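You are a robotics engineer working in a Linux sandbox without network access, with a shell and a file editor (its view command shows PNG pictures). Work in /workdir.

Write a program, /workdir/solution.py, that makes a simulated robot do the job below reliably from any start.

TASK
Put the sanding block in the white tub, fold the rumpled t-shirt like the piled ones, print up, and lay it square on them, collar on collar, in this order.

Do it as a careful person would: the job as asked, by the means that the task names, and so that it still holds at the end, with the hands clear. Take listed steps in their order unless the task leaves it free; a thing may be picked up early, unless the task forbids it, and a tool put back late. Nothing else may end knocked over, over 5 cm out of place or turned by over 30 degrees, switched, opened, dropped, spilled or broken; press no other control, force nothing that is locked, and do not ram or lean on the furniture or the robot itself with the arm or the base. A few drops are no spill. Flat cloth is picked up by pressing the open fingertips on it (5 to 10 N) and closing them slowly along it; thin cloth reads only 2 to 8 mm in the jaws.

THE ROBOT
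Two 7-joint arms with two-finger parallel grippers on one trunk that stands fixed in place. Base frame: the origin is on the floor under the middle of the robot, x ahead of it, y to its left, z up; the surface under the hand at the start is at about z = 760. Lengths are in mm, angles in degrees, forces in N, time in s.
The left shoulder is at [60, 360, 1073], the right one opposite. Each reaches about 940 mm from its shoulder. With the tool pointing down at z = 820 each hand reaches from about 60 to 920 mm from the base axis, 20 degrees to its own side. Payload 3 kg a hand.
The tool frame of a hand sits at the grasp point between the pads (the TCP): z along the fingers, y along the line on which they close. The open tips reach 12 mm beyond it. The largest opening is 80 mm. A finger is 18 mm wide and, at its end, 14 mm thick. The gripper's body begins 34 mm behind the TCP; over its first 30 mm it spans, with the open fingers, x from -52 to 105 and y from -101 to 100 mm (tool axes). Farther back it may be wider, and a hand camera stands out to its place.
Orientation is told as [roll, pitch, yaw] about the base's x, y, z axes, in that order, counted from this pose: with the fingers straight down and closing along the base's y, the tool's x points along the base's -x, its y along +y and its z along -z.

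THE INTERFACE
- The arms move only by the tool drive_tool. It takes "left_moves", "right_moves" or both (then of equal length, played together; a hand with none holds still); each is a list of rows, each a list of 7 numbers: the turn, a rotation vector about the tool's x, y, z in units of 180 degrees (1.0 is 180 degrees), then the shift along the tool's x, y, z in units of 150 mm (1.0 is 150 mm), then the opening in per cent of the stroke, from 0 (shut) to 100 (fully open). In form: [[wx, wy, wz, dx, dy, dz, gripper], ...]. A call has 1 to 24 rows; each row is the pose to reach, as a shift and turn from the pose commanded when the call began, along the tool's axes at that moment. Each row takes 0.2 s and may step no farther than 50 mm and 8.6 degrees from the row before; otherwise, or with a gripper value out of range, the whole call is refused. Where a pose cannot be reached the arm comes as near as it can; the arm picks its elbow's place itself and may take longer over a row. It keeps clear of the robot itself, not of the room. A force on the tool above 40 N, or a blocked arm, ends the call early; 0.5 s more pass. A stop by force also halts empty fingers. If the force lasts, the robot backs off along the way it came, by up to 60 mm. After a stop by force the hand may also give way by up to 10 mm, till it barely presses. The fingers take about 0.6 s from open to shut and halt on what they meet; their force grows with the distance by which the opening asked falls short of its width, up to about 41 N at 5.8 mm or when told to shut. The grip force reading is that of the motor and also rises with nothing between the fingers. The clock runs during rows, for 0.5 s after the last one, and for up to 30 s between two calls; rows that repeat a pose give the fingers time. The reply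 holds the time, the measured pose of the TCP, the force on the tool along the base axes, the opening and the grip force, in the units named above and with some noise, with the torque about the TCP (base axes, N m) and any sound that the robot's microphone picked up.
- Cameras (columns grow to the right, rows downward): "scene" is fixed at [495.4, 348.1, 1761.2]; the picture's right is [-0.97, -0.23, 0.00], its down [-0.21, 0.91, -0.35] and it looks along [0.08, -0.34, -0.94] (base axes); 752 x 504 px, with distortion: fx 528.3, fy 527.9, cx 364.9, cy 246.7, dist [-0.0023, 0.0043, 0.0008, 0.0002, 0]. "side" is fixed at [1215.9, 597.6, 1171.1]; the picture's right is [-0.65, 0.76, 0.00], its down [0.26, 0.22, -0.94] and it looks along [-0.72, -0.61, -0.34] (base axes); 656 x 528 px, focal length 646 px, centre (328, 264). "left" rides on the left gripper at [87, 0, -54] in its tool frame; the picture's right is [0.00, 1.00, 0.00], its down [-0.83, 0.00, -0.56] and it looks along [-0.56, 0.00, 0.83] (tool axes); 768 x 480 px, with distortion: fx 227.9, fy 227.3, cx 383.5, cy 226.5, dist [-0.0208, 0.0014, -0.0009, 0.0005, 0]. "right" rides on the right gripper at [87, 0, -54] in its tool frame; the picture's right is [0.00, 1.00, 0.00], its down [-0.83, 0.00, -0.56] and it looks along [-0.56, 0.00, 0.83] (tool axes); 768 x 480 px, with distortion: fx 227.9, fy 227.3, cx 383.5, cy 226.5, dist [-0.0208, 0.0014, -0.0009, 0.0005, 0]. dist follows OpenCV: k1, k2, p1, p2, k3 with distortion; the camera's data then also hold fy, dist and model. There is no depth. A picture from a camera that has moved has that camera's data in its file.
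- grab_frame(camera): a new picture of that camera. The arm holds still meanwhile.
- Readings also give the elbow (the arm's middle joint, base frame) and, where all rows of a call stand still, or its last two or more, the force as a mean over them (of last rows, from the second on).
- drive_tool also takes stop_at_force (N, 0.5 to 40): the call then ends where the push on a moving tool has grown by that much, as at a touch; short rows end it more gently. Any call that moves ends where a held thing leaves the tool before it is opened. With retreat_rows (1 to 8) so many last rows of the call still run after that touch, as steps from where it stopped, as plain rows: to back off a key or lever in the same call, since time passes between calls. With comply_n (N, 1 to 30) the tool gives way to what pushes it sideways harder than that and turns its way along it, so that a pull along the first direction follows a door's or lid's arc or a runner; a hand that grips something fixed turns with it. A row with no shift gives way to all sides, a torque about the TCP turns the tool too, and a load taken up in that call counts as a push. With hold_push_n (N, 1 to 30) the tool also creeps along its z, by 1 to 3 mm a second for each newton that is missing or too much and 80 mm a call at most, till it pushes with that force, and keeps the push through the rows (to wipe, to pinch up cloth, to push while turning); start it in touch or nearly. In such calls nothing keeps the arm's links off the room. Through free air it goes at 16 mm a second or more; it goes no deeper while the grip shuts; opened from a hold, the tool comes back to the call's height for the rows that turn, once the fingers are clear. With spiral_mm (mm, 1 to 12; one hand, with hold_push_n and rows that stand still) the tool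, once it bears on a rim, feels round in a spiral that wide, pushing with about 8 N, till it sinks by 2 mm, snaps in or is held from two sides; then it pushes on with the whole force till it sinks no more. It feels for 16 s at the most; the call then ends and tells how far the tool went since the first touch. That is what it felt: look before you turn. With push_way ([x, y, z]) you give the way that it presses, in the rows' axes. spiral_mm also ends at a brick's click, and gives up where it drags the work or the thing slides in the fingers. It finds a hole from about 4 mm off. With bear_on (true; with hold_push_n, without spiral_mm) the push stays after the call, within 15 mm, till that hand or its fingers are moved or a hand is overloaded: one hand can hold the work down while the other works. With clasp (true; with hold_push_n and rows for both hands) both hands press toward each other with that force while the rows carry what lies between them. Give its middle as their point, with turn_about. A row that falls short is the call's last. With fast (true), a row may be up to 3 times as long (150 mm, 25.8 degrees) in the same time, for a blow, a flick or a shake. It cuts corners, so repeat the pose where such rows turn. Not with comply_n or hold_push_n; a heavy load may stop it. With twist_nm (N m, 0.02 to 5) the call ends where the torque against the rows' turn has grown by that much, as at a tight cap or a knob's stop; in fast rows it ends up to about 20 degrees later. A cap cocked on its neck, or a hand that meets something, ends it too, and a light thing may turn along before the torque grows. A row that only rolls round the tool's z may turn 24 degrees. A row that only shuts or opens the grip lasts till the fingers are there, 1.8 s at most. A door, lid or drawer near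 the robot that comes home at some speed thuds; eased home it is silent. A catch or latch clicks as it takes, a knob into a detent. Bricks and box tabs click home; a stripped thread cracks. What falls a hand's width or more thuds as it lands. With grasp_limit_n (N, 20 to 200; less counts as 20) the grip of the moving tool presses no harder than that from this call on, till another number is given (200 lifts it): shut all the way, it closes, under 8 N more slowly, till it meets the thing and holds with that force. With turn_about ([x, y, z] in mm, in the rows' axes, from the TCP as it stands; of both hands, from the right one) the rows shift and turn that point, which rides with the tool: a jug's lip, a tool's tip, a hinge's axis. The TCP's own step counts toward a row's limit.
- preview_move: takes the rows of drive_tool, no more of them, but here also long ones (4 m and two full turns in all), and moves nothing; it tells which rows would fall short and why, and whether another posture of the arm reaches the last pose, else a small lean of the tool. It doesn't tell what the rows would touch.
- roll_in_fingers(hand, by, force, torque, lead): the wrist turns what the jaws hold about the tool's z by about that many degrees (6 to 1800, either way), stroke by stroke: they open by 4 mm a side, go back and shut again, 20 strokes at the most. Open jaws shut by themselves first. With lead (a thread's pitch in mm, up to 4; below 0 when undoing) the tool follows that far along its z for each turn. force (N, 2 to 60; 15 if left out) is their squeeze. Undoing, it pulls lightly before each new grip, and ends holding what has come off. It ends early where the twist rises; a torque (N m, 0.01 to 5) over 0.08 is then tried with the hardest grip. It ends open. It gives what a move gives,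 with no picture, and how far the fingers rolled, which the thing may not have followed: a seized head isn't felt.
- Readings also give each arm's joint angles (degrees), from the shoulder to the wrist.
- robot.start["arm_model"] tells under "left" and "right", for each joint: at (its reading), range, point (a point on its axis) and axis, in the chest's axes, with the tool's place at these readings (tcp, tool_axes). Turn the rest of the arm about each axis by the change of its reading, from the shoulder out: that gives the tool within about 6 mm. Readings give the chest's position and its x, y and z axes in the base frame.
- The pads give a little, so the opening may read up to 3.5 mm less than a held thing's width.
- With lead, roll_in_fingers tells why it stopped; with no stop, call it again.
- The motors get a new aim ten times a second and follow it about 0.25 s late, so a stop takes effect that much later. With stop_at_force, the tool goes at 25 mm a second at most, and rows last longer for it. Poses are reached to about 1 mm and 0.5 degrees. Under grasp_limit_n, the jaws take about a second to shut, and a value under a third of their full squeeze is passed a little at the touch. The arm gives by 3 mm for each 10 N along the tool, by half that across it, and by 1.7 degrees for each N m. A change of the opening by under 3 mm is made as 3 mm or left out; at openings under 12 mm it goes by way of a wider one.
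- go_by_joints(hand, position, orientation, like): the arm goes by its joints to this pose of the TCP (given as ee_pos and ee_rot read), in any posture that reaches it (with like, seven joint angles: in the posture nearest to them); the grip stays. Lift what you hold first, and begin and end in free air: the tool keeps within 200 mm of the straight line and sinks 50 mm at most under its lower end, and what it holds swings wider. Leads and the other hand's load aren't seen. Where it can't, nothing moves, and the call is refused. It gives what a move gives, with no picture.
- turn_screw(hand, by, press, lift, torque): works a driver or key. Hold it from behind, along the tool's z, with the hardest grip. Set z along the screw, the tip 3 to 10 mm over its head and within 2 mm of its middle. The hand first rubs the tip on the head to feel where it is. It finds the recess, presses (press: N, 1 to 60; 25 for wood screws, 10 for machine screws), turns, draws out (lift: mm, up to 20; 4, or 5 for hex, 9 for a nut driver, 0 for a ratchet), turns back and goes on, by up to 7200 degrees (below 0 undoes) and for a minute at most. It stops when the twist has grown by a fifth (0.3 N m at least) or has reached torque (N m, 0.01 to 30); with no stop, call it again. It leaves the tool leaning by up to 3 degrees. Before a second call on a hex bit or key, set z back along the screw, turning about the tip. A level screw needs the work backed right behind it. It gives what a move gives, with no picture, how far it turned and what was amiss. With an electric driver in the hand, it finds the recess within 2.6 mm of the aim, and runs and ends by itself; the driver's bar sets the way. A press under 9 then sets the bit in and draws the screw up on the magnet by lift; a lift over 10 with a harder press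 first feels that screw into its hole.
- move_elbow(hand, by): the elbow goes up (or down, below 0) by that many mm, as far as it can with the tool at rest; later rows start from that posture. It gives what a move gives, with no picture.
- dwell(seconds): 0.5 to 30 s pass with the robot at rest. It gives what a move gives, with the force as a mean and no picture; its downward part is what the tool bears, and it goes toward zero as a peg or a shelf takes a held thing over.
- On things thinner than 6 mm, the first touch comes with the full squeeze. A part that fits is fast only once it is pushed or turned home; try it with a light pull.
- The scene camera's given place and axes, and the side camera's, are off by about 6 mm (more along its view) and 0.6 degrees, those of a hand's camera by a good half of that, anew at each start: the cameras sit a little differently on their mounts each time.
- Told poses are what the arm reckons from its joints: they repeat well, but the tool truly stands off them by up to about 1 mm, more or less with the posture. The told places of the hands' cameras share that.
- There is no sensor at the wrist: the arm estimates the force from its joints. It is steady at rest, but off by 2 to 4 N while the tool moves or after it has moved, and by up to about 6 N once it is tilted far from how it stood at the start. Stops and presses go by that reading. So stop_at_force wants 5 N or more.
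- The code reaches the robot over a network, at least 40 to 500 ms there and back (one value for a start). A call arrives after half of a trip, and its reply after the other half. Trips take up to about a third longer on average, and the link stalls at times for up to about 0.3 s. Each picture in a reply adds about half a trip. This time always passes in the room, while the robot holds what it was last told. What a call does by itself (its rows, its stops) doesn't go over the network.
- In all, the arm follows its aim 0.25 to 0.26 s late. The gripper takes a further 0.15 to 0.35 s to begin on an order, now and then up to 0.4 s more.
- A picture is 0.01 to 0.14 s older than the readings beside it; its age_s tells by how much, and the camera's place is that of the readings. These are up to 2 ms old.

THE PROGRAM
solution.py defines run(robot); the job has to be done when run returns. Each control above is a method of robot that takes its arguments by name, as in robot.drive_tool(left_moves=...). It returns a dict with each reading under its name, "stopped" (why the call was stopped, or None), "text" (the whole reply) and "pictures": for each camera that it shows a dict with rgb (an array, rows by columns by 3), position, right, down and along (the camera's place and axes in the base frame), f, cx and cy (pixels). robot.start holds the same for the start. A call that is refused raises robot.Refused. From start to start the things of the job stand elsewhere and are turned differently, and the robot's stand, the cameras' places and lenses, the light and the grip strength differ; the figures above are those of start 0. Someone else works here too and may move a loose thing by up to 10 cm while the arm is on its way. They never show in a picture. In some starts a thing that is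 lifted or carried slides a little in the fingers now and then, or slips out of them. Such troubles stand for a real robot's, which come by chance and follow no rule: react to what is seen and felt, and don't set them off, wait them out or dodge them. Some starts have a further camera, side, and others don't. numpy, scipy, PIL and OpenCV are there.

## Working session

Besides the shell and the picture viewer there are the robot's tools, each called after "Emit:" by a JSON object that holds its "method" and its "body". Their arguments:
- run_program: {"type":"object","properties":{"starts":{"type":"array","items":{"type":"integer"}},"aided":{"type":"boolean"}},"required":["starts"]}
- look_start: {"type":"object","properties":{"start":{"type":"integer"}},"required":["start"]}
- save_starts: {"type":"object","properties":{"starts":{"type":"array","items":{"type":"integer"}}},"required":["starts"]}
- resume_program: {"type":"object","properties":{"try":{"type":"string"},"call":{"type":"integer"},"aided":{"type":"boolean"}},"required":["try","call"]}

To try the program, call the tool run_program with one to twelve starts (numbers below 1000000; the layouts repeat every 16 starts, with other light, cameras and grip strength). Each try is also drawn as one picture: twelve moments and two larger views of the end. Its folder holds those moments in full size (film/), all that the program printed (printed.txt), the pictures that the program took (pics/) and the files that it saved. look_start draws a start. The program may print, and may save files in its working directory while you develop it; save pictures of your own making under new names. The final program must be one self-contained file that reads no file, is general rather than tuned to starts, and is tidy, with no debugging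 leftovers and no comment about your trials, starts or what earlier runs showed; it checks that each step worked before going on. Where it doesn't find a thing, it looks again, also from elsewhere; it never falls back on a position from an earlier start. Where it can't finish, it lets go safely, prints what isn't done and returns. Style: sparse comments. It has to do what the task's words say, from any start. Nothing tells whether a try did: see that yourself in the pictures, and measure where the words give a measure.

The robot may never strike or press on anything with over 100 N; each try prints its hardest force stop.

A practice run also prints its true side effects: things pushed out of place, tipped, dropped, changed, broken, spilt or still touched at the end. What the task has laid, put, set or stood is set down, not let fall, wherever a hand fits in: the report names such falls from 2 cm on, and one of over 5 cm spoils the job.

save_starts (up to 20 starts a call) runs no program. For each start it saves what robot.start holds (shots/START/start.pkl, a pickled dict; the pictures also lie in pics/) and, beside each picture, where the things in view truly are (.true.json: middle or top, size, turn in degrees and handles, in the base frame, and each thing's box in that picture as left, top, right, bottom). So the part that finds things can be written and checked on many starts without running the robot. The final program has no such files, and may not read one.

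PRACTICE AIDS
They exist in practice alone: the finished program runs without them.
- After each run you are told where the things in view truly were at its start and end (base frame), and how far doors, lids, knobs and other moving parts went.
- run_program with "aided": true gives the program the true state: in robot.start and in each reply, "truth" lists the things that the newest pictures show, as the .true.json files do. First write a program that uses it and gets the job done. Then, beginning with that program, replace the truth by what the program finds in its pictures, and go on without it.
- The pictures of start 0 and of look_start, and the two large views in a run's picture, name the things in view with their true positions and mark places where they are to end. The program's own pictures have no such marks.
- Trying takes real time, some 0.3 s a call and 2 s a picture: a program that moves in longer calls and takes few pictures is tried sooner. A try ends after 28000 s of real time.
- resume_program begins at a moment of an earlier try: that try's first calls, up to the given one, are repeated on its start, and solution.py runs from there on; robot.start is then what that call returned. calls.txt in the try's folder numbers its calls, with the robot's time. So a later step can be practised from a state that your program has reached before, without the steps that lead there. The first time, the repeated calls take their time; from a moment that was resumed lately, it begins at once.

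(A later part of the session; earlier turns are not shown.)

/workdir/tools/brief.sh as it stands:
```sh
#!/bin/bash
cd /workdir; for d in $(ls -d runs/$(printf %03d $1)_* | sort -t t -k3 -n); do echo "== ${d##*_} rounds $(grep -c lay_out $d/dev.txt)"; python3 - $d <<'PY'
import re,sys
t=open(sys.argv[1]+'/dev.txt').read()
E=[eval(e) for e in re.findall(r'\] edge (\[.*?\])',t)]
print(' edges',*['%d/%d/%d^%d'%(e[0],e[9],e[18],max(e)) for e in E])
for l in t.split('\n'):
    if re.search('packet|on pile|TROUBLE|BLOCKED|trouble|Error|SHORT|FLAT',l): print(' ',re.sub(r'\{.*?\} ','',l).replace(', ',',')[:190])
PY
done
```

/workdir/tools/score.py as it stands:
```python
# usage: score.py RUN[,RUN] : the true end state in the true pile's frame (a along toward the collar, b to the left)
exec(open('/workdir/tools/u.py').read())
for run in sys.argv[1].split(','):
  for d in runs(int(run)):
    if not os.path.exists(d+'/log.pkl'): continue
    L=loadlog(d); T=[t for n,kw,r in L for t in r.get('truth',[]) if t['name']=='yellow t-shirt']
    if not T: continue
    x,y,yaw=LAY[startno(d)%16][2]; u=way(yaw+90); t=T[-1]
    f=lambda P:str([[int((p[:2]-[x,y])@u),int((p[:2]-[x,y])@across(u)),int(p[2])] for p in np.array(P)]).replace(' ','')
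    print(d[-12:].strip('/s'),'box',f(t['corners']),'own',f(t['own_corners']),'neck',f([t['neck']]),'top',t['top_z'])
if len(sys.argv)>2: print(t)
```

Emit:
{"method": "run_program", "body": {"starts": [21,38,41,45,62,47,52,55], "aided": true}}

```text
start 21: the program ran to its end; ended at 347 s after 161 calls; force stops 1, the hardest at 45 N; side effects: none; picture: runs/050_start21/film.png
truly, at the start (base frame, mm): sanding block middle [478.0, -350.0, 774.0], turned -111.0 degrees; shirt tub top [650.0, 198.0, 764.0], turned -88.0 degrees; yellow t-shirt middle [345.0, -44.0, 792.0], its own corners (two of the hem, then the upper outer ends) [[274.0, -79.0, 761.0], [337.0, -43.0, 761.0], [429.0, -116.0, 761.0], [265.0, 5.0, 761.0]], the middle of its top edge [431.0, -32.0, 765.0], 20% lying open; drying box door middle [751.0, -276.0, 887.0], turned to 0.0 degrees (shut 0.0, open 110.0); folded yellow t-shirt middle [369.0, 226.0, 800.0], turned -87.0 degrees; drying box knob middle [744.0, -454.0, 840.0], turned to -35.0 degrees (shut -35.0, open 35.0); drying box plug middle [670.0, -648.0, 920.0], turned -180.0 degrees; white tub middle [650.0, 198.0, 800.0], turned -88.0 degrees; folded yellow t-shirt middle [370.0, 219.0, 779.0], turned -90.0 degrees; shirt pile board middle [368.0, 221.0, 764.0], turned -88.0 degrees; drying box cord middle [722.0, -590.0, 791.0]; paint cup middle [670.0, 400.0, 790.0], turned -90.0 degrees
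truly, at the end (base frame, mm): sanding block middle [675.0, 203.0, 778.0], turned -178.0 degrees; shirt tub top [650.0, 198.0, 764.0], turned -88.0 degrees; yellow t-shirt middle [365.0, 232.0, 822.0], its own corners (two of the hem, then the upper outer ends) [[446.0, 299.0, 817.0], [429.0, 163.0, 813.0], [406.0, 155.0, 825.0], [384.0, 271.0, 825.0]], the middle of its top edge [490.0, 231.0, 800.0], 31% lying open; folded yellow t-shirt middle [369.0, 226.0, 800.0], turned -87.0 degrees; folded yellow t-shirt middle [370.0, 219.0, 779.0], turned -90.0 degrees; shirt pile board middle [368.0, 221.0, 764.0], turned -88.0 degrees; white tub middle [650.0, 198.0, 800.0], turned -88.0 degrees
truly, parts that move: drying box door turns from 0 (shut) to 110 (open) degrees: 0 at the start, 0 to 0 on the way, 0 at the end; drying box knob turns from -35 (shut) to 35 (open) degrees: -35 at the start, -35 to -35 on the way, -35 at the end; press plate slides from 0 (shut) to 14 (open) mm: -0 at the start, -0 to -0 on the way, -0 at the end; press screw turns from 0 (shut) to 1620 (open) degrees: 0 at the start, 0 to 0 on the way, 0 at the end; press ram slides from 0 (shut) to 36 (open) mm: 0 at the start, 0 to 0 on the way, 0 at the end
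block: a move was stopped: stopped in row 6 (left hand): the force on the tool passed its limit at 45 N (the readings are from after the stop); the commanded pose is now the measured one

start 38: the program ran to its end; ended at 437 s after 220 calls; force stops 0; side effects: none; picture: runs/050_start38/film.png
truly, at the start (base frame, mm): sanding block middle [525.0, -351.0, 774.0], turned 147.0 degrees; shirt tub top [660.0, 198.0, 764.0], turned -87.0 degrees; yellow t-shirt middle [342.0, -136.0, 792.0], its own corners (two of the hem, then the upper outer ends) [[263.0, -139.0, 761.0], [335.0, -132.0, 761.0], [390.0, -235.0, 761.0], [289.0, -58.0, 761.0]], the middle of its top edge [425.0, -160.0, 765.0], 21% lying open; folded yellow t-shirt middle [369.0, 170.0, 800.0], turned -87.0 degrees; folded yellow t-shirt middle [370.0, 163.0, 779.0], turned -90.0 degrees; white tub middle [660.0, 198.0, 800.0], turned -87.0 degrees; shirt pile board middle [368.0, 165.0, 764.0], turned -88.0 degrees; drying box door middle [751.0, -276.0, 887.0], turned to 0.0 degrees (shut 0.0, open 110.0); drying box knob middle [744.0, -454.0, 840.0], turned to -35.0 degrees (shut -35.0, open 35.0); paint cup middle [670.0, 400.0, 790.0], turned -90.0 degrees; drying box plug middle [670.0, -648.0, 920.0], turned -180.0 degrees; bead jar lid middle [820.0, 410.0, 847.0], turned -90.0 degrees
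truly, at the end (base frame, mm): sanding block middle [682.0, 200.0, 778.0], turned -176.0 degrees; shirt tub top [660.0, 198.0, 764.0], turned -87.0 degrees; yellow t-shirt middle [356.0, 171.0, 823.0], its own corners (two of the hem, then the upper outer ends) [[420.0, 198.0, 818.0], [439.0, 113.0, 820.0], [376.0, 161.0, 819.0], [372.0, 226.0, 820.0]], the middle of its top edge [481.0, 170.0, 812.0], 29% lying open; folded yellow t-shirt middle [369.0, 170.0, 800.0], turned -87.0 degrees; folded yellow t-shirt middle [370.0, 163.0, 779.0], turned -90.0 degrees; shirt pile board middle [368.0, 165.0, 764.0], turned -88.0 degrees; white tub middle [660.0, 198.0, 800.0], turned -87.0 degrees
truly, parts that move: drying box door turns from 0 (shut) to 110 (open) degrees: 0 at the start, 0 to 0 on the way, 0 at the end; drying box knob turns from -35 (shut) to 35 (open) degrees: -35 at the start, -35 to -35 on the way, -35 at the end; press screw turns from 0 (shut) to 1620 (open) degrees: 0 at the start, 0 to 0 on the way, 0 at the end; kitchen scale tare button slides from 0 (shut) to 2 (open) mm: -0 at the start, -0 to -0 on the way, -0 at the end; press ram slides from 0 (shut) to 36 (open) mm: 0 at the start, 0 to 0 on the way, 0 at the end; press plate slides from 0 (shut) to 14 (open) mm: -0 at the start, -0 to -0 on the way, -0 at the end; drying box fan turns from 0 (shut) to 360 (open) degrees: 0 at the start, 0 to 0 on the way, 0 at the end

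start 41: the program ran to its end; ended at 309 s after 155 calls; force stops 0; side effects: none; picture: runs/050_start41/film.png
truly, at the start (base frame, mm): sanding block middle [620.0, -261.0, 774.0], turned -91.0 degrees; shirt tub top [758.0, 199.0, 764.0], turned -89.0 degrees; yellow t-shirt middle [433.0, -14.0, 792.0], its own corners (two of the hem, then the upper outer ends) [[354.0, -15.0, 761.0], [427.0, -10.0, 761.0], [479.0, -114.0, 761.0], [382.0, 65.0, 761.0]], the middle of its top edge [516.0, -39.0, 765.0], 20% lying open; folded yellow t-shirt middle [473.0, 224.0, 800.0], turned -88.0 degrees; folded yellow t-shirt middle [473.0, 216.0, 779.0], turned -90.0 degrees; shirt pile board middle [472.0, 219.0, 764.0], turned -89.0 degrees; drying box door middle [851.0, -276.0, 887.0], turned to 0.0 degrees (shut 0.0, open 110.0); drying box plug middle [770.0, -648.0, 920.0], turned -180.0 degrees; drying box knob middle [844.0, -454.0, 840.0], turned to -35.0 degrees (shut -35.0, open 35.0); white tub middle [758.0, 199.0, 800.0], turned -89.0 degrees
truly, at the end (base frame, mm): sanding block middle [784.0, 202.0, 778.0], turned 2.0 degrees; shirt tub top [758.0, 199.0, 764.0], turned -89.0 degrees; yellow t-shirt middle [459.0, 223.0, 824.0], its own corners (two of the hem, then the upper outer ends) [[540.0, 260.0, 815.0], [540.0, 201.0, 817.0], [502.0, 136.0, 827.0], [452.0, 272.0, 826.0]], the middle of its top edge [578.0, 231.0, 812.0], 28% lying open; folded yellow t-shirt middle [474.0, 224.0, 800.0], turned -88.0 degrees; folded yellow t-shirt middle [473.0, 216.0, 779.0], turned -90.0 degrees; shirt pile board middle [472.0, 219.0, 764.0], turned -89.0 degrees; white tub middle [758.0, 199.0, 800.0], turned -89.0 degrees
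truly, parts that move: drying box door turns from 0 (shut) to 110 (open) degrees: 0 at the start, 0 to 0 on the way, 0 at the end; drying box knob turns from -35 (shut) to 35 (open) degrees: -35 at the start, -35 to -35 on the way, -35 at the end; press plate slides from 0 (shut) to 14 (open) mm: -0 at the start, -0 to -0 on the way, -0 at the end; press screw turns from 0 (shut) to 1620 (open) degrees: 0 at the start, 0 to 0 on the way, 0 at the end; press ram slides from 0 (shut) to 36 (open) mm: 0 at the start, 0 to 0 on the way, 0 at the end; drying box fan turns from 0 (shut) to 360 (open) degrees: 0 at the start, 0 to 0 on the way, 0 at the end

start 45: the program ran to its end; ended at 286 s after 142 calls; force stops 0; side effects: none; picture: runs/050_start45/film.png
truly, at the start (base frame, mm): sanding block middle [696.0, -160.0, 774.0], turned 127.0 degrees; shirt tub top [845.0, 305.0, 764.0], turned -90.0 degrees; yellow t-shirt middle [543.0, 49.0, 792.0], its own corners (two of the hem, then the upper outer ends) [[469.0, 21.0, 761.0], [536.0, 50.0, 761.0], [619.0, -31.0, 761.0], [468.0, 106.0, 761.0]], the middle of its top edge [630.0, 51.0, 765.0], 20% lying open; folded yellow t-shirt middle [567.0, 382.0, 800.0], turned -87.0 degrees; folded yellow t-shirt middle [568.0, 375.0, 779.0], turned -89.0 degrees; shirt pile board middle [566.0, 377.0, 764.0], turned -88.0 degrees
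truly, at the end (base frame, mm): sanding block middle [866.0, 305.0, 778.0], turned -180.0 degrees; shirt tub top [845.0, 305.0, 764.0], turned -90.0 degrees; yellow t-shirt middle [557.0, 385.0, 823.0], its own corners (two of the hem, then the upper outer ends) [[632.0, 471.0, 816.0], [626.0, 361.0, 819.0], [563.0, 358.0, 824.0], [613.0, 467.0, 821.0]], the middle of its top edge [686.0, 370.0, 808.0], 30% lying open; folded yellow t-shirt middle [567.0, 382.0, 800.0], turned -87.0 degrees; folded yellow t-shirt middle [568.0, 375.0, 779.0], turned -89.0 degrees; shirt pile board middle [566.0, 377.0, 764.0], turned -88.0 degrees; white tub middle [845.0, 305.0, 800.0], turned -90.0 degrees
truly, parts that move: drying box door turns from 0 (shut) to 110 (open) degrees: 0 at the start, 0 to 0 on the way, 0 at the end; drying box knob turns from -35 (shut) to 35 (open) degrees: -35 at the start, -35 to -35 on the way, -35 at the end; press screw turns from 0 (shut) to 1620 (open) degrees: 0 at the start, 0 to 0 on the way, 0 at the end; press ram slides from 0 (shut) to 36 (open) mm: 0 at the start, 0 to 0 on the way, 0 at the end; press plate slides from 0 (shut) to 14 (open) mm: -0 at the start, -0 to -0 on the way, -0 at the end; drying box fan turns from 0 (shut) to 360 (open) degrees: 0 at the start, 0 to 0 on the way, 0 at the end

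start 62: the program ran to its end; ended at 298 s after 154 calls; force stops 0; side effects: none; picture: runs/050_start62/film.png
truly, at the start (base frame, mm): sanding block middle [706.0, -256.0, 774.0], turned 170.0 degrees; shirt tub top [845.0, 298.0, 764.0], turned -88.0 degrees; yellow t-shirt middle [565.0, -24.0, 792.0], its own corners (two of the hem, then the upper outer ends) [[491.0, -54.0, 761.0], [557.0, -23.0, 761.0], [643.0, -102.0, 761.0], [489.0, 31.0, 761.0]], the middle of its top edge [651.0, -19.0, 765.0], 21% lying open; folded yellow t-shirt middle [568.0, 312.0, 800.0], turned -90.0 degrees; folded yellow t-shirt middle [567.0, 303.0, 779.0], turned -92.0 degrees; shirt pile board middle [566.0, 307.0, 764.0], turned -91.0 degrees; white tub middle [845.0, 298.0, 800.0], turned -88.0 degrees
truly, at the end (base frame, mm): sanding block middle [875.0, 301.0, 778.0], turned -178.0 degrees; shirt tub top [845.0, 298.0, 764.0], turned -88.0 degrees; yellow t-shirt middle [550.0, 317.0, 823.0], its own corners (two of the hem, then the upper outer ends) [[626.0, 346.0, 816.0], [615.0, 256.0, 816.0], [565.0, 282.0, 819.0], [575.0, 392.0, 817.0]], the middle of its top edge [682.0, 324.0, 812.0], 30% lying open; folded yellow t-shirt middle [568.0, 312.0, 800.0], turned -90.0 degrees; folded yellow t-shirt middle [567.0, 303.0, 779.0], turned -92.0 degrees; shirt pile board middle [567.0, 307.0, 764.0], turned -91.0 degrees; white tub middle [845.0, 298.0, 800.0], turned -88.0 degrees
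truly, parts that move: drying box door turns from 0 (shut) to 110 (open) degrees: 0 at the start, 0 to 0 on the way, 0 at the end; drying box knob turns from -35 (shut) to 35 (open) degrees: -35 at the start, -35 to -35 on the way, -35 at the end; kitchen scale tare button slides from 0 (shut) to 2 (open) mm: -0 at the start, -0 to -0 on the way, -0 at the end; press plate slides from 0 (shut) to 14 (open) mm: -0 at the start, -0 to -0 on the way, -0 at the end; press screw turns from 0 (shut) to 1620 (open) degrees: 0 at the start, 0 to 0 on the way, 0 at the end; drying box fan turns from 0 (shut) to 360 (open) degrees: 0 at the start, 0 to 0 on the way, 0 at the end

start 47: the program ran to its end; ended at 325 s after 145 calls; force stops 0; side effects: none; picture: runs/050_start47/film.png
truly, at the start (base frame, mm): sanding block middle [493.0, -201.0, 774.0], turned -29.0 degrees; shirt tub top [646.0, 295.0, 764.0], turned -87.0 degrees; yellow t-shirt middle [332.0, 82.0, 792.0], its own corners (two of the hem, then the upper outer ends) [[258.0, 54.0, 761.0], [325.0, 83.0, 761.0], [409.0, 2.0, 761.0], [257.0, 139.0, 761.0]], the middle of its top edge [419.0, 85.0, 765.0], 21% lying open; drying box door middle [751.0, -176.0, 887.0], turned to 0.0 degrees (shut 0.0, open 110.0); white tub middle [646.0, 295.0, 800.0], turned -87.0 degrees; drying box knob middle [744.0, -354.0, 840.0], turned to -35.0 degrees (shut -35.0, open 35.0); folded yellow t-shirt middle [364.0, 362.0, 800.0], turned -91.0 degrees; paint cup middle [670.0, 500.0, 790.0], turned -90.0 degrees; folded yellow t-shirt middle [362.0, 352.0, 779.0], turned -93.0 degrees; shirt pile board middle [362.0, 357.0, 764.0], turned -92.0 degrees; bead jar lid middle [820.0,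 510.0, 847.0], turned -90.0 degrees; drying box plug middle [670.0, -548.0, 920.0], turned 180.0 degrees; bead jar middle [820.0, 510.0, 805.0], turned -90.0 degrees; glue bowl middle [670.0, 615.0, 780.0], turned -90.0 degrees; drying box cord middle [721.0, -490.0, 791.0]; press screw middle [970.0, 219.0, 963.0], turned to 0.0 degrees (shut 0.0, open 1620.0)
truly, at the end (base frame, mm): sanding block middle [671.0, 297.0, 778.0], turned 4.0 degrees; shirt tub top [646.0, 295.0, 764.0], turned -87.0 degrees; yellow t-shirt middle [413.0, -113.0, 765.0], its own corners (two of the hem, then the upper outer ends) [[634.0, -267.0, 763.0], [623.0, 34.0, 768.0], [323.0, 51.0, 768.0], [316.0, -335.0, 783.0]], the middle of its top edge [225.0, -109.0, 762.0], 87% lying open; folded yellow t-shirt middle [364.0, 362.0, 800.0], turned -91.0 degrees; folded yellow t-shirt middle [362.0, 352.0, 779.0], turned -93.0 degrees; shirt pile board middle [362.0, 357.0, 764.0], turned -92.0 degrees; drying box door middle [751.0, -176.0, 887.0], turned to 0.0 degrees (shut 0.0, open 110.0); white tub middle [646.0, 295.0, 800.0], turned -87.0 degrees
truly, parts that move: drying box door turns from 0 (shut) to 110 (open) degrees: 0 at the start, 0 to 0 on the way, 0 at the end; drying box knob turns from -35 (shut) to 35 (open) degrees: -35 at the start, -35 to -35 on the way, -35 at the end; press screw turns from 0 (shut) to 1620 (open) degrees: 0 at the start, 0 to 0 on the way, 0 at the end; kitchen scale tare button slides from 0 (shut) to 2 (open) mm: -0 at the start, -0 to -0 on the way, -0 at the end; press ram slides from 0 (shut) to 36 (open) mm: 0 at the start, 0 to 0 on the way, 0 at the end; press plate slides from 0 (shut) to 14 (open) mm: -0 at the start, -0 to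 -0 on the way, -0 at the end
spreading: the hands cannot get there
spreading: the hands cannot get there
shirt: the shirt could not be spread out
FAILED Trouble('the shirt could not be spread out')

start 52: the program ran to its end; ended at 295 s after 148 calls; force stops 0; side effects: none; picture: runs/050_start52/film.png
truly, at the start (base frame, mm): sanding block middle [609.0, -259.0, 774.0], turned -31.0 degrees; shirt tub top [795.0, 255.0, 764.0], turned -90.0 degrees; yellow t-shirt middle [488.0, 35.0, 792.0], its own corners (two of the hem, then the upper outer ends) [[412.0, 14.0, 761.0], [481.0, 37.0, 761.0], [557.0, -52.0, 761.0], [418.0, 98.0, 761.0]], the middle of its top edge [574.0, 30.0, 765.0], 21% lying open; folded yellow t-shirt middle [515.0, 327.0, 800.0], turned -85.0 degrees; drying box plug middle [820.0, -598.0, 920.0], turned 180.0 degrees; folded yellow t-shirt middle [517.0, 321.0, 779.0], turned -88.0 degrees; drying box door middle [901.0, -226.0, 887.0], turned to 0.0 degrees (shut 0.0, open 110.0); drying box knob middle [894.0, -404.0, 840.0], turned to -35.0 degrees (shut -35.0, open 35.0); shirt pile board middle [514.0, 322.0, 764.0], turned -86.0 degrees; drying box cord middle [871.0, -540.0, 791.0]
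truly, at the end (base frame, mm): sanding block middle [826.0, 263.0, 778.0], turned 1.0 degrees; shirt tub top [795.0, 255.0, 764.0], turned -90.0 degrees; yellow t-shirt middle [513.0, 330.0, 822.0], its own corners (two of the hem, then the upper outer ends) [[593.0, 392.0, 815.0], [575.0, 262.0, 815.0], [546.0, 280.0, 825.0], [526.0, 338.0, 822.0]], the middle of its top edge [637.0, 342.0, 796.0], 31% lying open; folded yellow t-shirt middle [515.0, 327.0, 800.0], turned -85.0 degrees; folded yellow t-shirt middle [517.0, 321.0, 779.0], turned -88.0 degrees; shirt pile board middle [514.0, 322.0, 764.0], turned -86.0 degrees; white tub middle [795.0, 255.0, 800.0], turned -90.0 degrees
truly, parts that move: drying box door turns from 0 (shut) to 110 (open) degrees: 0 at the start, 0 to 0 on the way, 0 at the end; drying box knob turns from -35 (shut) to 35 (open) degrees: -35 at the start, -35 to -35 on the way, -35 at the end; press screw turns from 0 (shut) to 1620 (open) degrees: 0 at the start, 0 to 0 on the way, 0 at the end; kitchen scale tare button slides from 0 (shut) to 2 (open) mm: -0 at the start, -0 to -0 on the way, -0 at the end; press ram slides from 0 (shut) to 36 (open) mm: 0 at the start, 0 to 0 on the way, 0 at the end; press plate slides from 0 (shut) to 14 (open) mm: -0 at the start, -0 to -0 on the way, -0 at the end

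start 55: the program ran to its end; ended at 283 s after 144 calls; force stops 0; side effects: none; picture: runs/050_start55/film.png
truly, at the start (base frame, mm): sanding block middle [592.0, -284.0, 774.0], turned 146.0 degrees; shirt tub top [745.0, 305.0, 764.0], turned -90.0 degrees; yellow t-shirt middle [475.0, 36.0, 792.0], its own corners (two of the hem, then the upper outer ends) [[397.0, 23.0, 761.0], [468.0, 39.0, 761.0], [535.0, -56.0, 761.0], [412.0, 107.0, 761.0]], the middle of its top edge [561.0, 24.0, 765.0], 20% lying open; folded yellow t-shirt middle [469.0, 358.0, 800.0], turned -89.0 degrees; folded yellow t-shirt middle [468.0, 350.0, 779.0], turned -91.0 degrees; shirt pile board middle [468.0, 353.0, 764.0], turned -90.0 degrees; drying box door middle [851.0, -176.0, 887.0], turned to 0.0 degrees (shut 0.0, open 110.0); drying box knob middle [844.0, -354.0, 840.0], turned to -35.0 degrees (shut -35.0, open 35.0); white tub middle [745.0, 305.0, 800.0], turned -90.0 degrees; drying box plug middle [770.0, -548.0, 920.0], turned 180.0 degrees
truly, at the end (base frame, mm): sanding block middle [761.0, 310.0, 778.0], turned -2.0 degrees; shirt tub top [745.0, 305.0, 764.0], turned -90.0 degrees; yellow t-shirt middle [469.0, 357.0, 822.0], its own corners (two of the hem, then the upper outer ends) [[544.0, 429.0, 817.0], [533.0, 319.0, 815.0], [520.0, 300.0, 819.0], [513.0, 437.0, 826.0]], the middle of its top edge [590.0, 344.0, 792.0], 29% lying open; folded yellow t-shirt middle [469.0, 358.0, 800.0], turned -89.0 degrees; folded yellow t-shirt middle [468.0, 350.0, 779.0], turned -91.0 degrees; shirt pile board middle [468.0, 353.0, 764.0], turned -90.0 degrees; white tub middle [745.0, 305.0, 800.0], turned -90.0 degrees
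truly, parts that move: drying box door turns from 0 (shut) to 110 (open) degrees: 0 at the start, 0 to 0 on the way, 0 at the end; drying box knob turns from -35 (shut) to 35 (open) degrees: -35 at the start, -35 to -35 on the way, -35 at the end; press screw turns from 0 (shut) to 1620 (open) degrees: 0 at the start, 0 to 0 on the way, 0 at the end; press ram slides from 0 (shut) to 36 (open) mm: 0 at the start, 0 to 0 on the way, 0 at the end; press plate slides from 0 (shut) to 14 (open) mm: -0 at the start, -0 to -0 on the way, -0 at the end; kitchen scale tare button slides from 0 (shut) to 2 (open) mm: -0 at the start, -0 to -0 on the way, -0 at the end
```

```bash
cd /workdir && tools/brief.sh 50; python3 tools/score.py 050; python3 tools/fin.py 050
```

```text
== start21 rounds 3
 edges 157/161/170^189 91/101/104^104 149/156/140^205 87/92/98^98
  hemcost -0.4 flat? len 428 skew -1 body 149..161 sh 178 [166] lay_out [[632,-370],[631,-67]] 0  FLAT
  [278] packet 189 227 [[90,88,86,89,89,89,92,92,92],[103,102,102,101,103,103,105,104,104]]
  match 0.97 [343] on pile [-34,10,0] 118 [104,107,105,104,104,103,102,102,101,99]
  match 0.98 [346] on pile [-32,10,-3] 120 [92,97,97,96,96,93,91,90,90,89]
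== start38 rounds 6
 edges 155/166/152^230 92/98/93^99 158/155/146^184 80/87/84^107 80/85/82^86
  hemcost -0.7 flat? len 424 skew 3 body 154..166 sh 171 [256] lay_out [[613,-375],[612,-68]] 0  FLAT
  [376] packet 196 224 [[87,85,85,84,83,83,86,89,89],[94,93,92,93,94,95,94,93,92]]
  match 0.99 [432] on pile [-20,-6,-3] 126 [86,89,90,97,97,94,93,90,89,88]
  match 0.99 [436] on pile [-20,0,-3] 126 [93,97,97,96,95,94,89,89,88,87]
== start41 rounds 3
 edges 149/160/128^193 73/89/98^107 146/148/115^198 70/86/85^90
  hemcost -0.2 flat? len 413 skew 0 body 147..161 sh 173 [142] lay_out [[730,-356],[714,-60]] 3  FLAT
  [243] packet 193 208 [[88,86,84,85,87,87,86,85],[87,87,87,93,100,100,94,92]]
  match 0.97 [304] on pile [-18,4,3] 120 [91,91,91,91,91,89,87,85,83,79]
  match 0.97 [308] on pile [-16,8,3] 122 [87,97,95,97,97,95,93,93,93,93]
== start45 rounds 3
 edges 154/156/167^196 77/94/105^105 150/154/149^200 74/88/105^105
  hemcost -0.4 flat? len 423 skew 1 body 150..157 sh 182 [121] lay_out [[793,-269],[781,27]] 2  FLAT
  [222] packet 193 225 [[92,93,93,93,96,98,98,101,101],[90,90,91,91,93,92,96,96,95]]
  match 0.97 [283] on pile [-32,-6,-3] 121 [86,94,103,101,101,99,93,91,89,88]
  match 0.96 [286] on pile [-32,-4,-3] 119 [94,98,98,97,97,93,93,93,93,92]
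== start47 rounds 11
 edges
  trouble: the hands cannot get there
  trouble: the hands cannot get there
  TROUBLE the shirt could not be spread out
== start52 rounds 3
 edges 157/157/166^202 91/97/96^97 157/157/152^208 83/93/90^96
  hemcost -0.6 flat? len 417 skew 1 body 157..161 sh 194 [131] lay_out [[754,-306],[747,3]] 1  FLAT
  [221] packet 191 224 [[93,93,93,93,93,94,94,94,94],[91,91,91,91,92,90,90,90,90]]
  match 0.99 [290] on pile [-36,12,0] 117 [101,102,103,102,101,98,97,97,98,95]
  match 0.98 [295] on pile [-38,10,3] 119 [85,96,99,102,102,99,97,94,91,88]
== start55 rounds 3
 edges 153/158/168^197 78/90/92^92 142/152/134^196 82/92/94^101
  hemcost -0.8 flat? len 426 skew -1 body 150..159 sh 181 [121] lay_out [[721,-255],[722,44]] 0  FLAT
  [215] packet 196 225 [[92,91,92,92,93,95,91,90,90],[88,85,85,86,86,85,85,86,86]]
  match 0.98 [278] on pile [-40,-10,-3] 120 [85,91,91,91,91,89,87,89,91,89]
  match 0.99 [283] on pile [-40,-14,-3] 118 [97,97,97,101,97,93,91,91,89,89]
== start62 rounds 3
 edges 157/157/181^201 95/95/91^95 153/157/159^207 59/75/103^103
  hemcost -0.8 flat? len 428 skew -1 body 153..159 sh 185 [135] lay_out [[797,-273],[801,35]] -1  FLAT
  [233] packet 197 226 [[83,85,87,91,95,97,99,99,101],[91,91,89,87,85,83,83,83,79]]
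  match 0.97 [295] on pile [-24,12,3] 126 [103,107,107,107,107,105,101,95,93,85]
  match 0.95 [297] on pile [-24,10,3] 126 [81,97,97,95,95,93,89,89,87,87]
050_start21 box [[109,-94,816],[103,106,801],[-96,103,824],[-101,-83,833]] own [[80,68,817],[56,-66,813],[33,-72,825],[17,44,825]] neck [[121,-1,800]] top 841.0
050_start38 box [[113,83,818],[-106,89,831],[-112,-77,830],[100,-94,822]] own [[52,25,818],[66,-60,820],[6,-9,819],[5,55,820]] neck [[111,-5,812]] top 845.0
050_start41 box [[102,-79,823],[96,89,811],[-103,87,834],[-110,-85,822]] own [[68,33,815],[66,-25,817],[25,-88,827],[-19,48,826]] neck [[105,3,812]] top 845.0
050_start45 box [[109,-85,808],[113,80,809],[-84,95,829],[-108,-85,831]] own [[69,85,816],[57,-24,819],[-5,-23,824],[50,82,821]] neck [[118,-18,808]] top 852.0
050_start47 box [[280,-624,763],[264,-323,768],[-96,-306,784],[-35,-697,783]] own [[280,-624,763],[264,-323,768],[-35,-311,768],[-35,-697,783]] neck [[-130,-473,762]] top 789.0
050_start52 box [[118,-82,813],[112,92,797],[-91,98,821],[-102,-75,819]] own [[83,57,815],[54,-69,815],[26,-49,825],[11,9,822]] neck [[122,4,796]] top 841.0
050_start55 box [[116,-91,791],[122,80,814],[-95,85,832],[-107,-78,826]] own [[76,69,817],[63,-40,815],[49,-58,819],[45,78,826]] neck [[120,-16,792]] top 846.0
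050_start62 box [[114,-73,823],[87,108,808],[-117,66,822],[-106,-89,815]] own [[58,34,816],[47,-56,816],[-3,-30,819],[7,80,817]] neck [[114,12,812]] top 846.0
```

```bash
cd /workdir && cat src/d_job.py | head -300
```

```text
PARKING = {"left": ((380, 360, 1130), (300, 640, 1130)), "right": ((380, -360, 1130), (560, -390, 1130), (420, -370, 1350))}

Flap = namedtuple("Flap", "wish end height lean sway", defaults=(LEVEL, LEVEL))


def side_flaps(outline, frame, side, hem_line, sleeve_line, slant=0.0):
    """What still lies out on one side: the corner of the hem, then the sleeve."""
    edge = edge_of(outline, frame, side, 25, 405)
    corner, crease = edge[0], edge[[9, 10, 18]].max()
    u, v = sleeve_of(outline, frame, side, slant)
    flaps = []
    if corner > hem_line + 25:
        flaps.append(Flap(Wish(frame.at(25, side * (corner - 12)), frame.heading + 90, 15, 26),
                          frame.at(25, side * (2 * hem_line - corner + 12)), 22))
    if v > sleeve_line + 45:
        flaps.append(Flap(Wish(frame.at(u - 8, side * (v - 12)), frame.heading + 90, 90, 28),
                          frame.at(u - 8, side * (2 * sleeve_line - v + 12)), 32, sway=leaning(side * frame.v, 18)))
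    elif v > crease + 16 and not flaps:
        flaps.append(Flap(Wish(frame.at(u, side * max(crease + 20, v - 8)), frame.heading, 15, 36),
                          frame.at(u, side * (2 * crease - v - 20)), 38))
    return flaps


class Job:
    def __init__(self, robot):
        self.arms = Arms(robot)
        self.room = None
        self.picked = {}
        self.stacked = False

    def note(self, *words):  #DEV
        a = self.arms  #DEV
        show = lambda w: np.round(w).astype(int).tolist() if isinstance(w, (float, np.ndarray)) else [show(x) for x in w] if isinstance(w, (tuple, list)) else w  #DEV
        log("[%.0f]" % a.last["time"], *[show(w) for w in words])  #DEV

    def status(self, tag):  #DEV
        a = self.arms  #DEV
        self.note(tag, *["%s%s w%.1f" % (h[0], str(np.round(a.at[h][:6]).astype(int).tolist()).replace(" ", ""), a.width(h)) for h in HANDS if a.at[h][6] < 79])  #DEV

    # Moving about

    def follow(self, *legs, step=45.0):
        rows = eased(self.arms.at, legs, step)
        if rows is None:
            raise Trouble("a path leads out of reach")
        if self.room and rows and "right" in rows[0]:
            right = self.arms.linkage["right"]
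            track = right.track(self.arms.joints("right"), [row["right"] for row in [self.arms.at, *rows]])
            tight = [(right.balls(q)[:, 1] - RADII).min() < self.room.wall + 16 for q in track[1:]]
            if any(tight):
                log("{wall}", end=" ")  #DEV
                self.arms.move(*rows[:tight.index(True)])
                rows = rows[tight.index(True):]
                self.settle(rows)
        self.arms.move(*rows)

    def settle(self, legs):
        """Sets the elbows so that the arms get through these legs upright and clear of the wall."""
        arms = self.arms
        rows = [dict(arms.at)] + [{**arms.at, **row} for row in eased(arms.at, legs, 45) or []]
        for h in HANDS:
            posture, _ = arms.linkage[h].course([row[h] for row in rows], self.room.wall, arms.joints(h))
            if posture is not None:
                log("{%s %.0f>%.0f}" % (h[0], np.degrees(arms.joints(h)[2]), np.degrees(posture[2])), end=" ")  #DEV
                arms.swivel(h, posture)

    def travel(self, goals, onward=(), least=0):
        """Takes empty hands to their goals, ready for the onward legs; a hand without a goal stands back."""
        arms, room = self.arms, self.room
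        leave, options = aloft(arms.at), []
        apart = {h: state((460, 260 * SIDE[h]), TABLE + 280, 0, 80) for h in HANDS}
        for ends in itertools.product(*([goals[h]] if h in goals else [state(p, p[2], 0, 80) for p in PARKING[h]] for h in HANDS)):
            end = dict(zip(HANDS, ends))
            over, high = aloft(end)[::-1]
            there = room.margin(over, [high, end, *onward, aloft({**end, **[end, *onward][-1]})[0]])
            for middle in ([over], [apart, over]) if there > 0 else ():
                margin = min(there, room.margin(leave[-1], middle))
                options.append((margin - 2 * len(options), margin, middle, [high, end]))
                if margin >= min(there, 20):
                    break
            if options and options[-1][1] >= 20:
                break
        _, margin, middle, descent = max(options, key=lambda o: o[0], default=(0, -1, None, None))
        if margin < 20: log("{m%.0f}" % margin, end=" ")  #DEV
        if margin < least:
            raise Blocked("the arms have no room for that move")
        try:
            self.follow(*leave)
            self.settle(middle)
            self.follow(*middle)
            self.settle([*descent, *onward])
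            self.follow(*descent)
        except Trouble as trouble:
            log("BLOCKED", trouble)  #DEV
            raise Blocked(trouble) from None

    def approach(self, plans, up=70):
        """Hovers over the start of the first plan that the arms have room for, and returns its legs."""
        early, late = itertools.tee(plans)
        for least, tried in ((10, itertools.islice(early, 4)), (0, itertools.islice(late, 8))):
            for legs in tried:
                with suppress(Blocked):
                    self.travel({h: changed(s, up=up) for h, s in legs[0].items()}, legs, least)
                    return legs
        raise Blocked("the hands cannot get there")

    def overhead(self, xy, height=360, hands=HANDS):
        """A view of a place from above."""
        def pose(h):
            poses = [state((xy[0] + 40 - 7 * (20 - tilt), xy[1]), TABLE + height, 0, 80, leaning((-1, 0), tilt)) for tilt in (20, 12, 4, -4)]
            return next((s for s in poses if stretch(h, s) < 700), poses[-1])

        (h,) = self.approach(([{h: pose(h)}] for h in hands[::1 if xy[1] > 60 else -1]), up=0)[0]
        return self.arms.look(h)

    def survey(self):
        table = tub = pile = None
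        for x, y, height, tilt in ((480, 215, 520, 17), (600, 260, 400, 10), (430, 180, 580, 17), (520, 300, 330, 0)):
            self.follow({h: state((x, y * SIDE[h]), TABLE + height, 0, 80, leaning((-1, 0), tilt)) for h in HANDS})
            views = {h: self.arms.look(h) for h in HANDS}
            table = table or find_table(views["right"])
            if table:
                region = (GRID[..., 0] > table[0]) & (GRID[..., 0] < table[2] + 100) & (GRID[..., 1] > table[1] + 450)
                for view in views.values():
                    tub, pile = tub or find_tub(view, region), pile or find_pile(view, region)
                self.note("survey", table, tub, pile)  #DEV
                if tub and pile:
                    self.room = Room(table, tub, pile, self.arms.linkage)
                    return views["right"]
        raise Trouble("the table, the tub and the pile were not all found")

    def holds(self, h):
        return self.arms.at[h][6] == 0 and self.arms.width(h) > 1.45

    def let_go(self, brush=LEVEL, opening=22):
        """Opens the shut hands and lifts them, first brushing the pinched edge flat."""
        at = {h: changed(s, opening=opening) for h, s in self.arms.at.items() if s[6] < opening}
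        if at:
            self.arms.go(at)
            try:
                self.follow({h: changed(s, xy=s[:2] + brush, up=5) for h, s in at.items()},
                            {h: changed(s, xy=s[:2] + 1.5 * brush, up=50) for h, s in at.items()}, step=16)
            except Trouble:
                self.follow({h: changed(self.arms.at[h], up=50) for h in at})

    def free_hands(self):
        """After a mishap, puts back what the hands still hold and lifts them."""
        arms = self.arms
        arms.take(arms.robot.dwell(seconds=1.0))
        back = {h: changed(s, opening=0) for h, s in self.picked.items() if arms.at[h][6] == 0}
        rigid = any(arms.width(h) > 20 for h in back)
        if any(self.holds(h) for h in back):
            high = {h: max(arms.at[h][2], s[2] + min(200, gap(s[:2], arms.at[h][:2]))) for h, s in back.items()}
            with suppress(Trouble):
                self.follow({h: changed(arms.at[h], z=z) for h, z in high.items()},
                            {h: changed(s, z=high[h]) for h, s in back.items()},
                            {h: changed(s, up=40) for h, s in back.items()}, step=25)
                arms.go({h: changed(s, up=0 if rigid else 22) for h, s in back.items()}, stop_at_force=7)
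        self.let_go(opening=80 if rigid else 30)

    # The sanding block

    def block_path(self, h, block, spots):
        """Pick and place states that keep the block level, for the best of the (place, yaw, height) spots."""
        centre, yaw, size = block
        z = TABLE + size[2] - 11

        def cost(s):
            near = reaching(h, s, level=True)
            return np.inf if near is None or gap(near, s) > 0 else self.room.risk(h, [changed(s, up=100), s], hollow=True)

        options = []
        for tilt, (grip_yaw, _) in itertools.product(range(-18, 19, 6), yaws(h, yaw)):
            pick = state(centre, z, grip_yaw, min(80, size[1] + 25), leaning(way(grip_yaw), tilt))
            base = cost(pick) + abs(tilt)
            for rank, (xy, spot_yaw, rise) in enumerate(spots if base < np.inf else []):
                place = state(xy, z + rise, spot_yaw, 0, leaning(way(spot_yaw), tilt))
                options.append((base + cost(place) + rank + abs(grip_yaw - spot_yaw) / 30, pick, place))
        best = min(options, key=lambda o: o[0], default=(np.inf,))
        return best[1:] if best[0] < np.inf else None

    def tub_spots(self):
        centre, yaw = self.room.tub
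        yaw = wrap(yaw + 90, 180)
        return [(centre + way(yaw) * d, yaw, 4) for d in (24, 16, 8)]

    def relay_spots(self, view):
        """Free places where the right hand can leave the block for the left."""
        taken = morph(view.cloth(TABLE + 5), cv2.MORPH_DILATE, 150)
        room = self.room
        places = [np.array([x, y]) for x in np.arange(room.near + 100, room.back - 80, 40) for y in np.arange(-260, 60, 40)]
        places = [p for p in places if not sample(taken, p[None])[0] and room.clearance(state(p, TIP, -30, 80)) > 30]
        places.sort(key=lambda p: gap(p, SHOULDER["left"][:2]))
        return [(p, angle_of(p - SHOULDER["left"][:2]), 0) for p in places[:4]]

    def grip_block(self, h, block, spots):
        """Picks the block up; returns the state in which to set it down."""
        arms = self.arms
        for _ in range(4):
            path = self.block_path(h, block, spots)
            if path is None:
                raise Trouble("the block is out of reach")
            self.travel({h: changed(path[0], up=75)}, [{h: changed(s, z=CRUISE)} for s in path])
            seen = find_block(arms.look(h), self.room.top())
            self.note("block", block[:2], "close", seen and seen[:2])  #DEV
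            if seen is None:
                raise Trouble("the block is no longer where it was")
            moved, block = gap(seen[0], block[0]) > 12 or abs(wrap(seen[1] - block[1], 180)) > 12, seen
            if not moved:
                break
        path = self.block_path(h, block, spots)
        if moved or path is None:
            raise Trouble("the block does not stay in reach")
        pick, place = path
        if abs(pick[3] - arms.at[h][3]) > 30:
            self.travel({h: changed(pick, up=75)})
        arms.move({h: changed(pick, up=40)}, {h: pick}, step=15)
        arms.go({h: changed(pick, opening=0)})
        self.picked = {h: pick}
        self.status("block gripped")  #DEV
        if abs(arms.width(h) - block[2][1] + 2) > 6:
            arms.go({h: changed(arms.at[h], opening=80)})
            raise Trouble("the fingers did not close on the block")
        self.follow({h: changed(pick, z=CRUISE + 10, opening=0)}, step=30)
        return place

    def over_tub(self, h, place):
        """Checks from above where the tub is; returns the state that sets the held block into it."""
        room = self.room
        for back, height in ((50, 250), (110, 330)):
            self.follow({h: changed(place, xy=room.tub[0] - [back, 0], z=TABLE + height)}, step=35)
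            tub = find_tub(self.arms.look(h), np.linalg.norm(GRID - room.tub[0], axis=2) < 330)
            self.note("tub close", tub)  #DEV
            if tub:
                room.tub = tub
                break
        tilt = -place[4:6] @ across(way(place[3]))
        options = [reaching(h, state(xy, place[2], yaw, 0, leaning(way(yaw), tilt))) for xy, yaw, _ in self.tub_spots()]
        return max((s for s in options if s is not None), key=lambda s: room.clearance(s, hollow=True), default=place)

    def set_block(self, h, place):
        """Lowers the held block till it touches, and lets go only if that is at the right height."""
        arms = self.arms
        self.follow({h: changed(place, z=CRUISE + 10)}, {h: changed(place, up=30)}, step=25)
        stopped = arms.go({h: changed(place, up=-8)}, stop_at_force=6)
        self.status("block down %s" % (stopped or "")[:30])  #DEV
        if arms.at[h][2] > place[2] + 14:
            raise Trouble("the block met something on the way down")
        arms.go({h: changed(arms.at[h], opening=min(80, arms.width(h) + 18))})
        self.follow({h: changed(arms.at[h], z=CRUISE)}, step=30)

    def put_block(self, view):
        room = self.room
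        for attempt in range(8):
            block = find_block(view, room.top() | filled(rectangle(*room.tub, *TUB[:2])))
            if block is None:
                view = self.overhead((room.near + 250, room.right + 300 * (1 + attempt % 3)), 420)
                continue
            offset = (block[0] - room.tub[0]) @ np.array([way(room.tub[1]), across(way(room.tub[1]))]).T
            if (np.abs(offset) < np.array(TUB[:2]) / 2 - 20).all():
                return
            try:
                if self.block_path("left", block, self.tub_spots()):
                    place = self.grip_block("left", block, self.tub_spots())
                    self.set_block("left", self.over_tub("left", place))
                    view = self.overhead(room.tub[0] - [110, 0], hands=["left"])
                else:
                    self.set_block("right", self.grip_block("right", block, self.relay_spots(view)))
                    view = self.arms.look("right")
            except Trouble as trouble:
                print("block:", trouble)
                self.free_hands()
                view = self.overhead(block[0], 420)
        raise Trouble("the sanding block is not in the tub")

    # Laying the shirt out

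    def shirt(self, near=None, z=TABLE + 5):
        """An overhead view with the whole shirt in it, and its outline."""
        room = self.room
        middle = np.array([room.near + 220, room.right + 420])
        for xy, height in ((middle if near is None else near, 360), (middle, 480), (middle + [60, 200], 480), (middle - [0, 150], 480)):
            try:
                view = self.overhead(xy, height)
            except Blocked:
                continue
            pile = view.shadow(rectangle(*room.pile, PILE[0] + 36, PILE[1] + 30), TABLE + 9, TABLE + PILE[2], z)
            outline = find_shirt(view, room.top() & ~filled(pile), z)
            if outline is not None:
                return view, outline
        raise Trouble("the shirt is not in sight")

    def pinch(self, wishes, onward, outline=None):
        """Pinches the cloth where a close look shows it; returns the legs to follow and how far each pinch was shifted."""
        arms = self.arms
        goals, *legs = self.approach(self.room.plans(wishes, onward))
        views = {h: arms.look(h) for h in goals}
        shifts = {h: find_shift(views[h], s[:2], wishes[h].floor, outline) for h, s in goals.items()}
```

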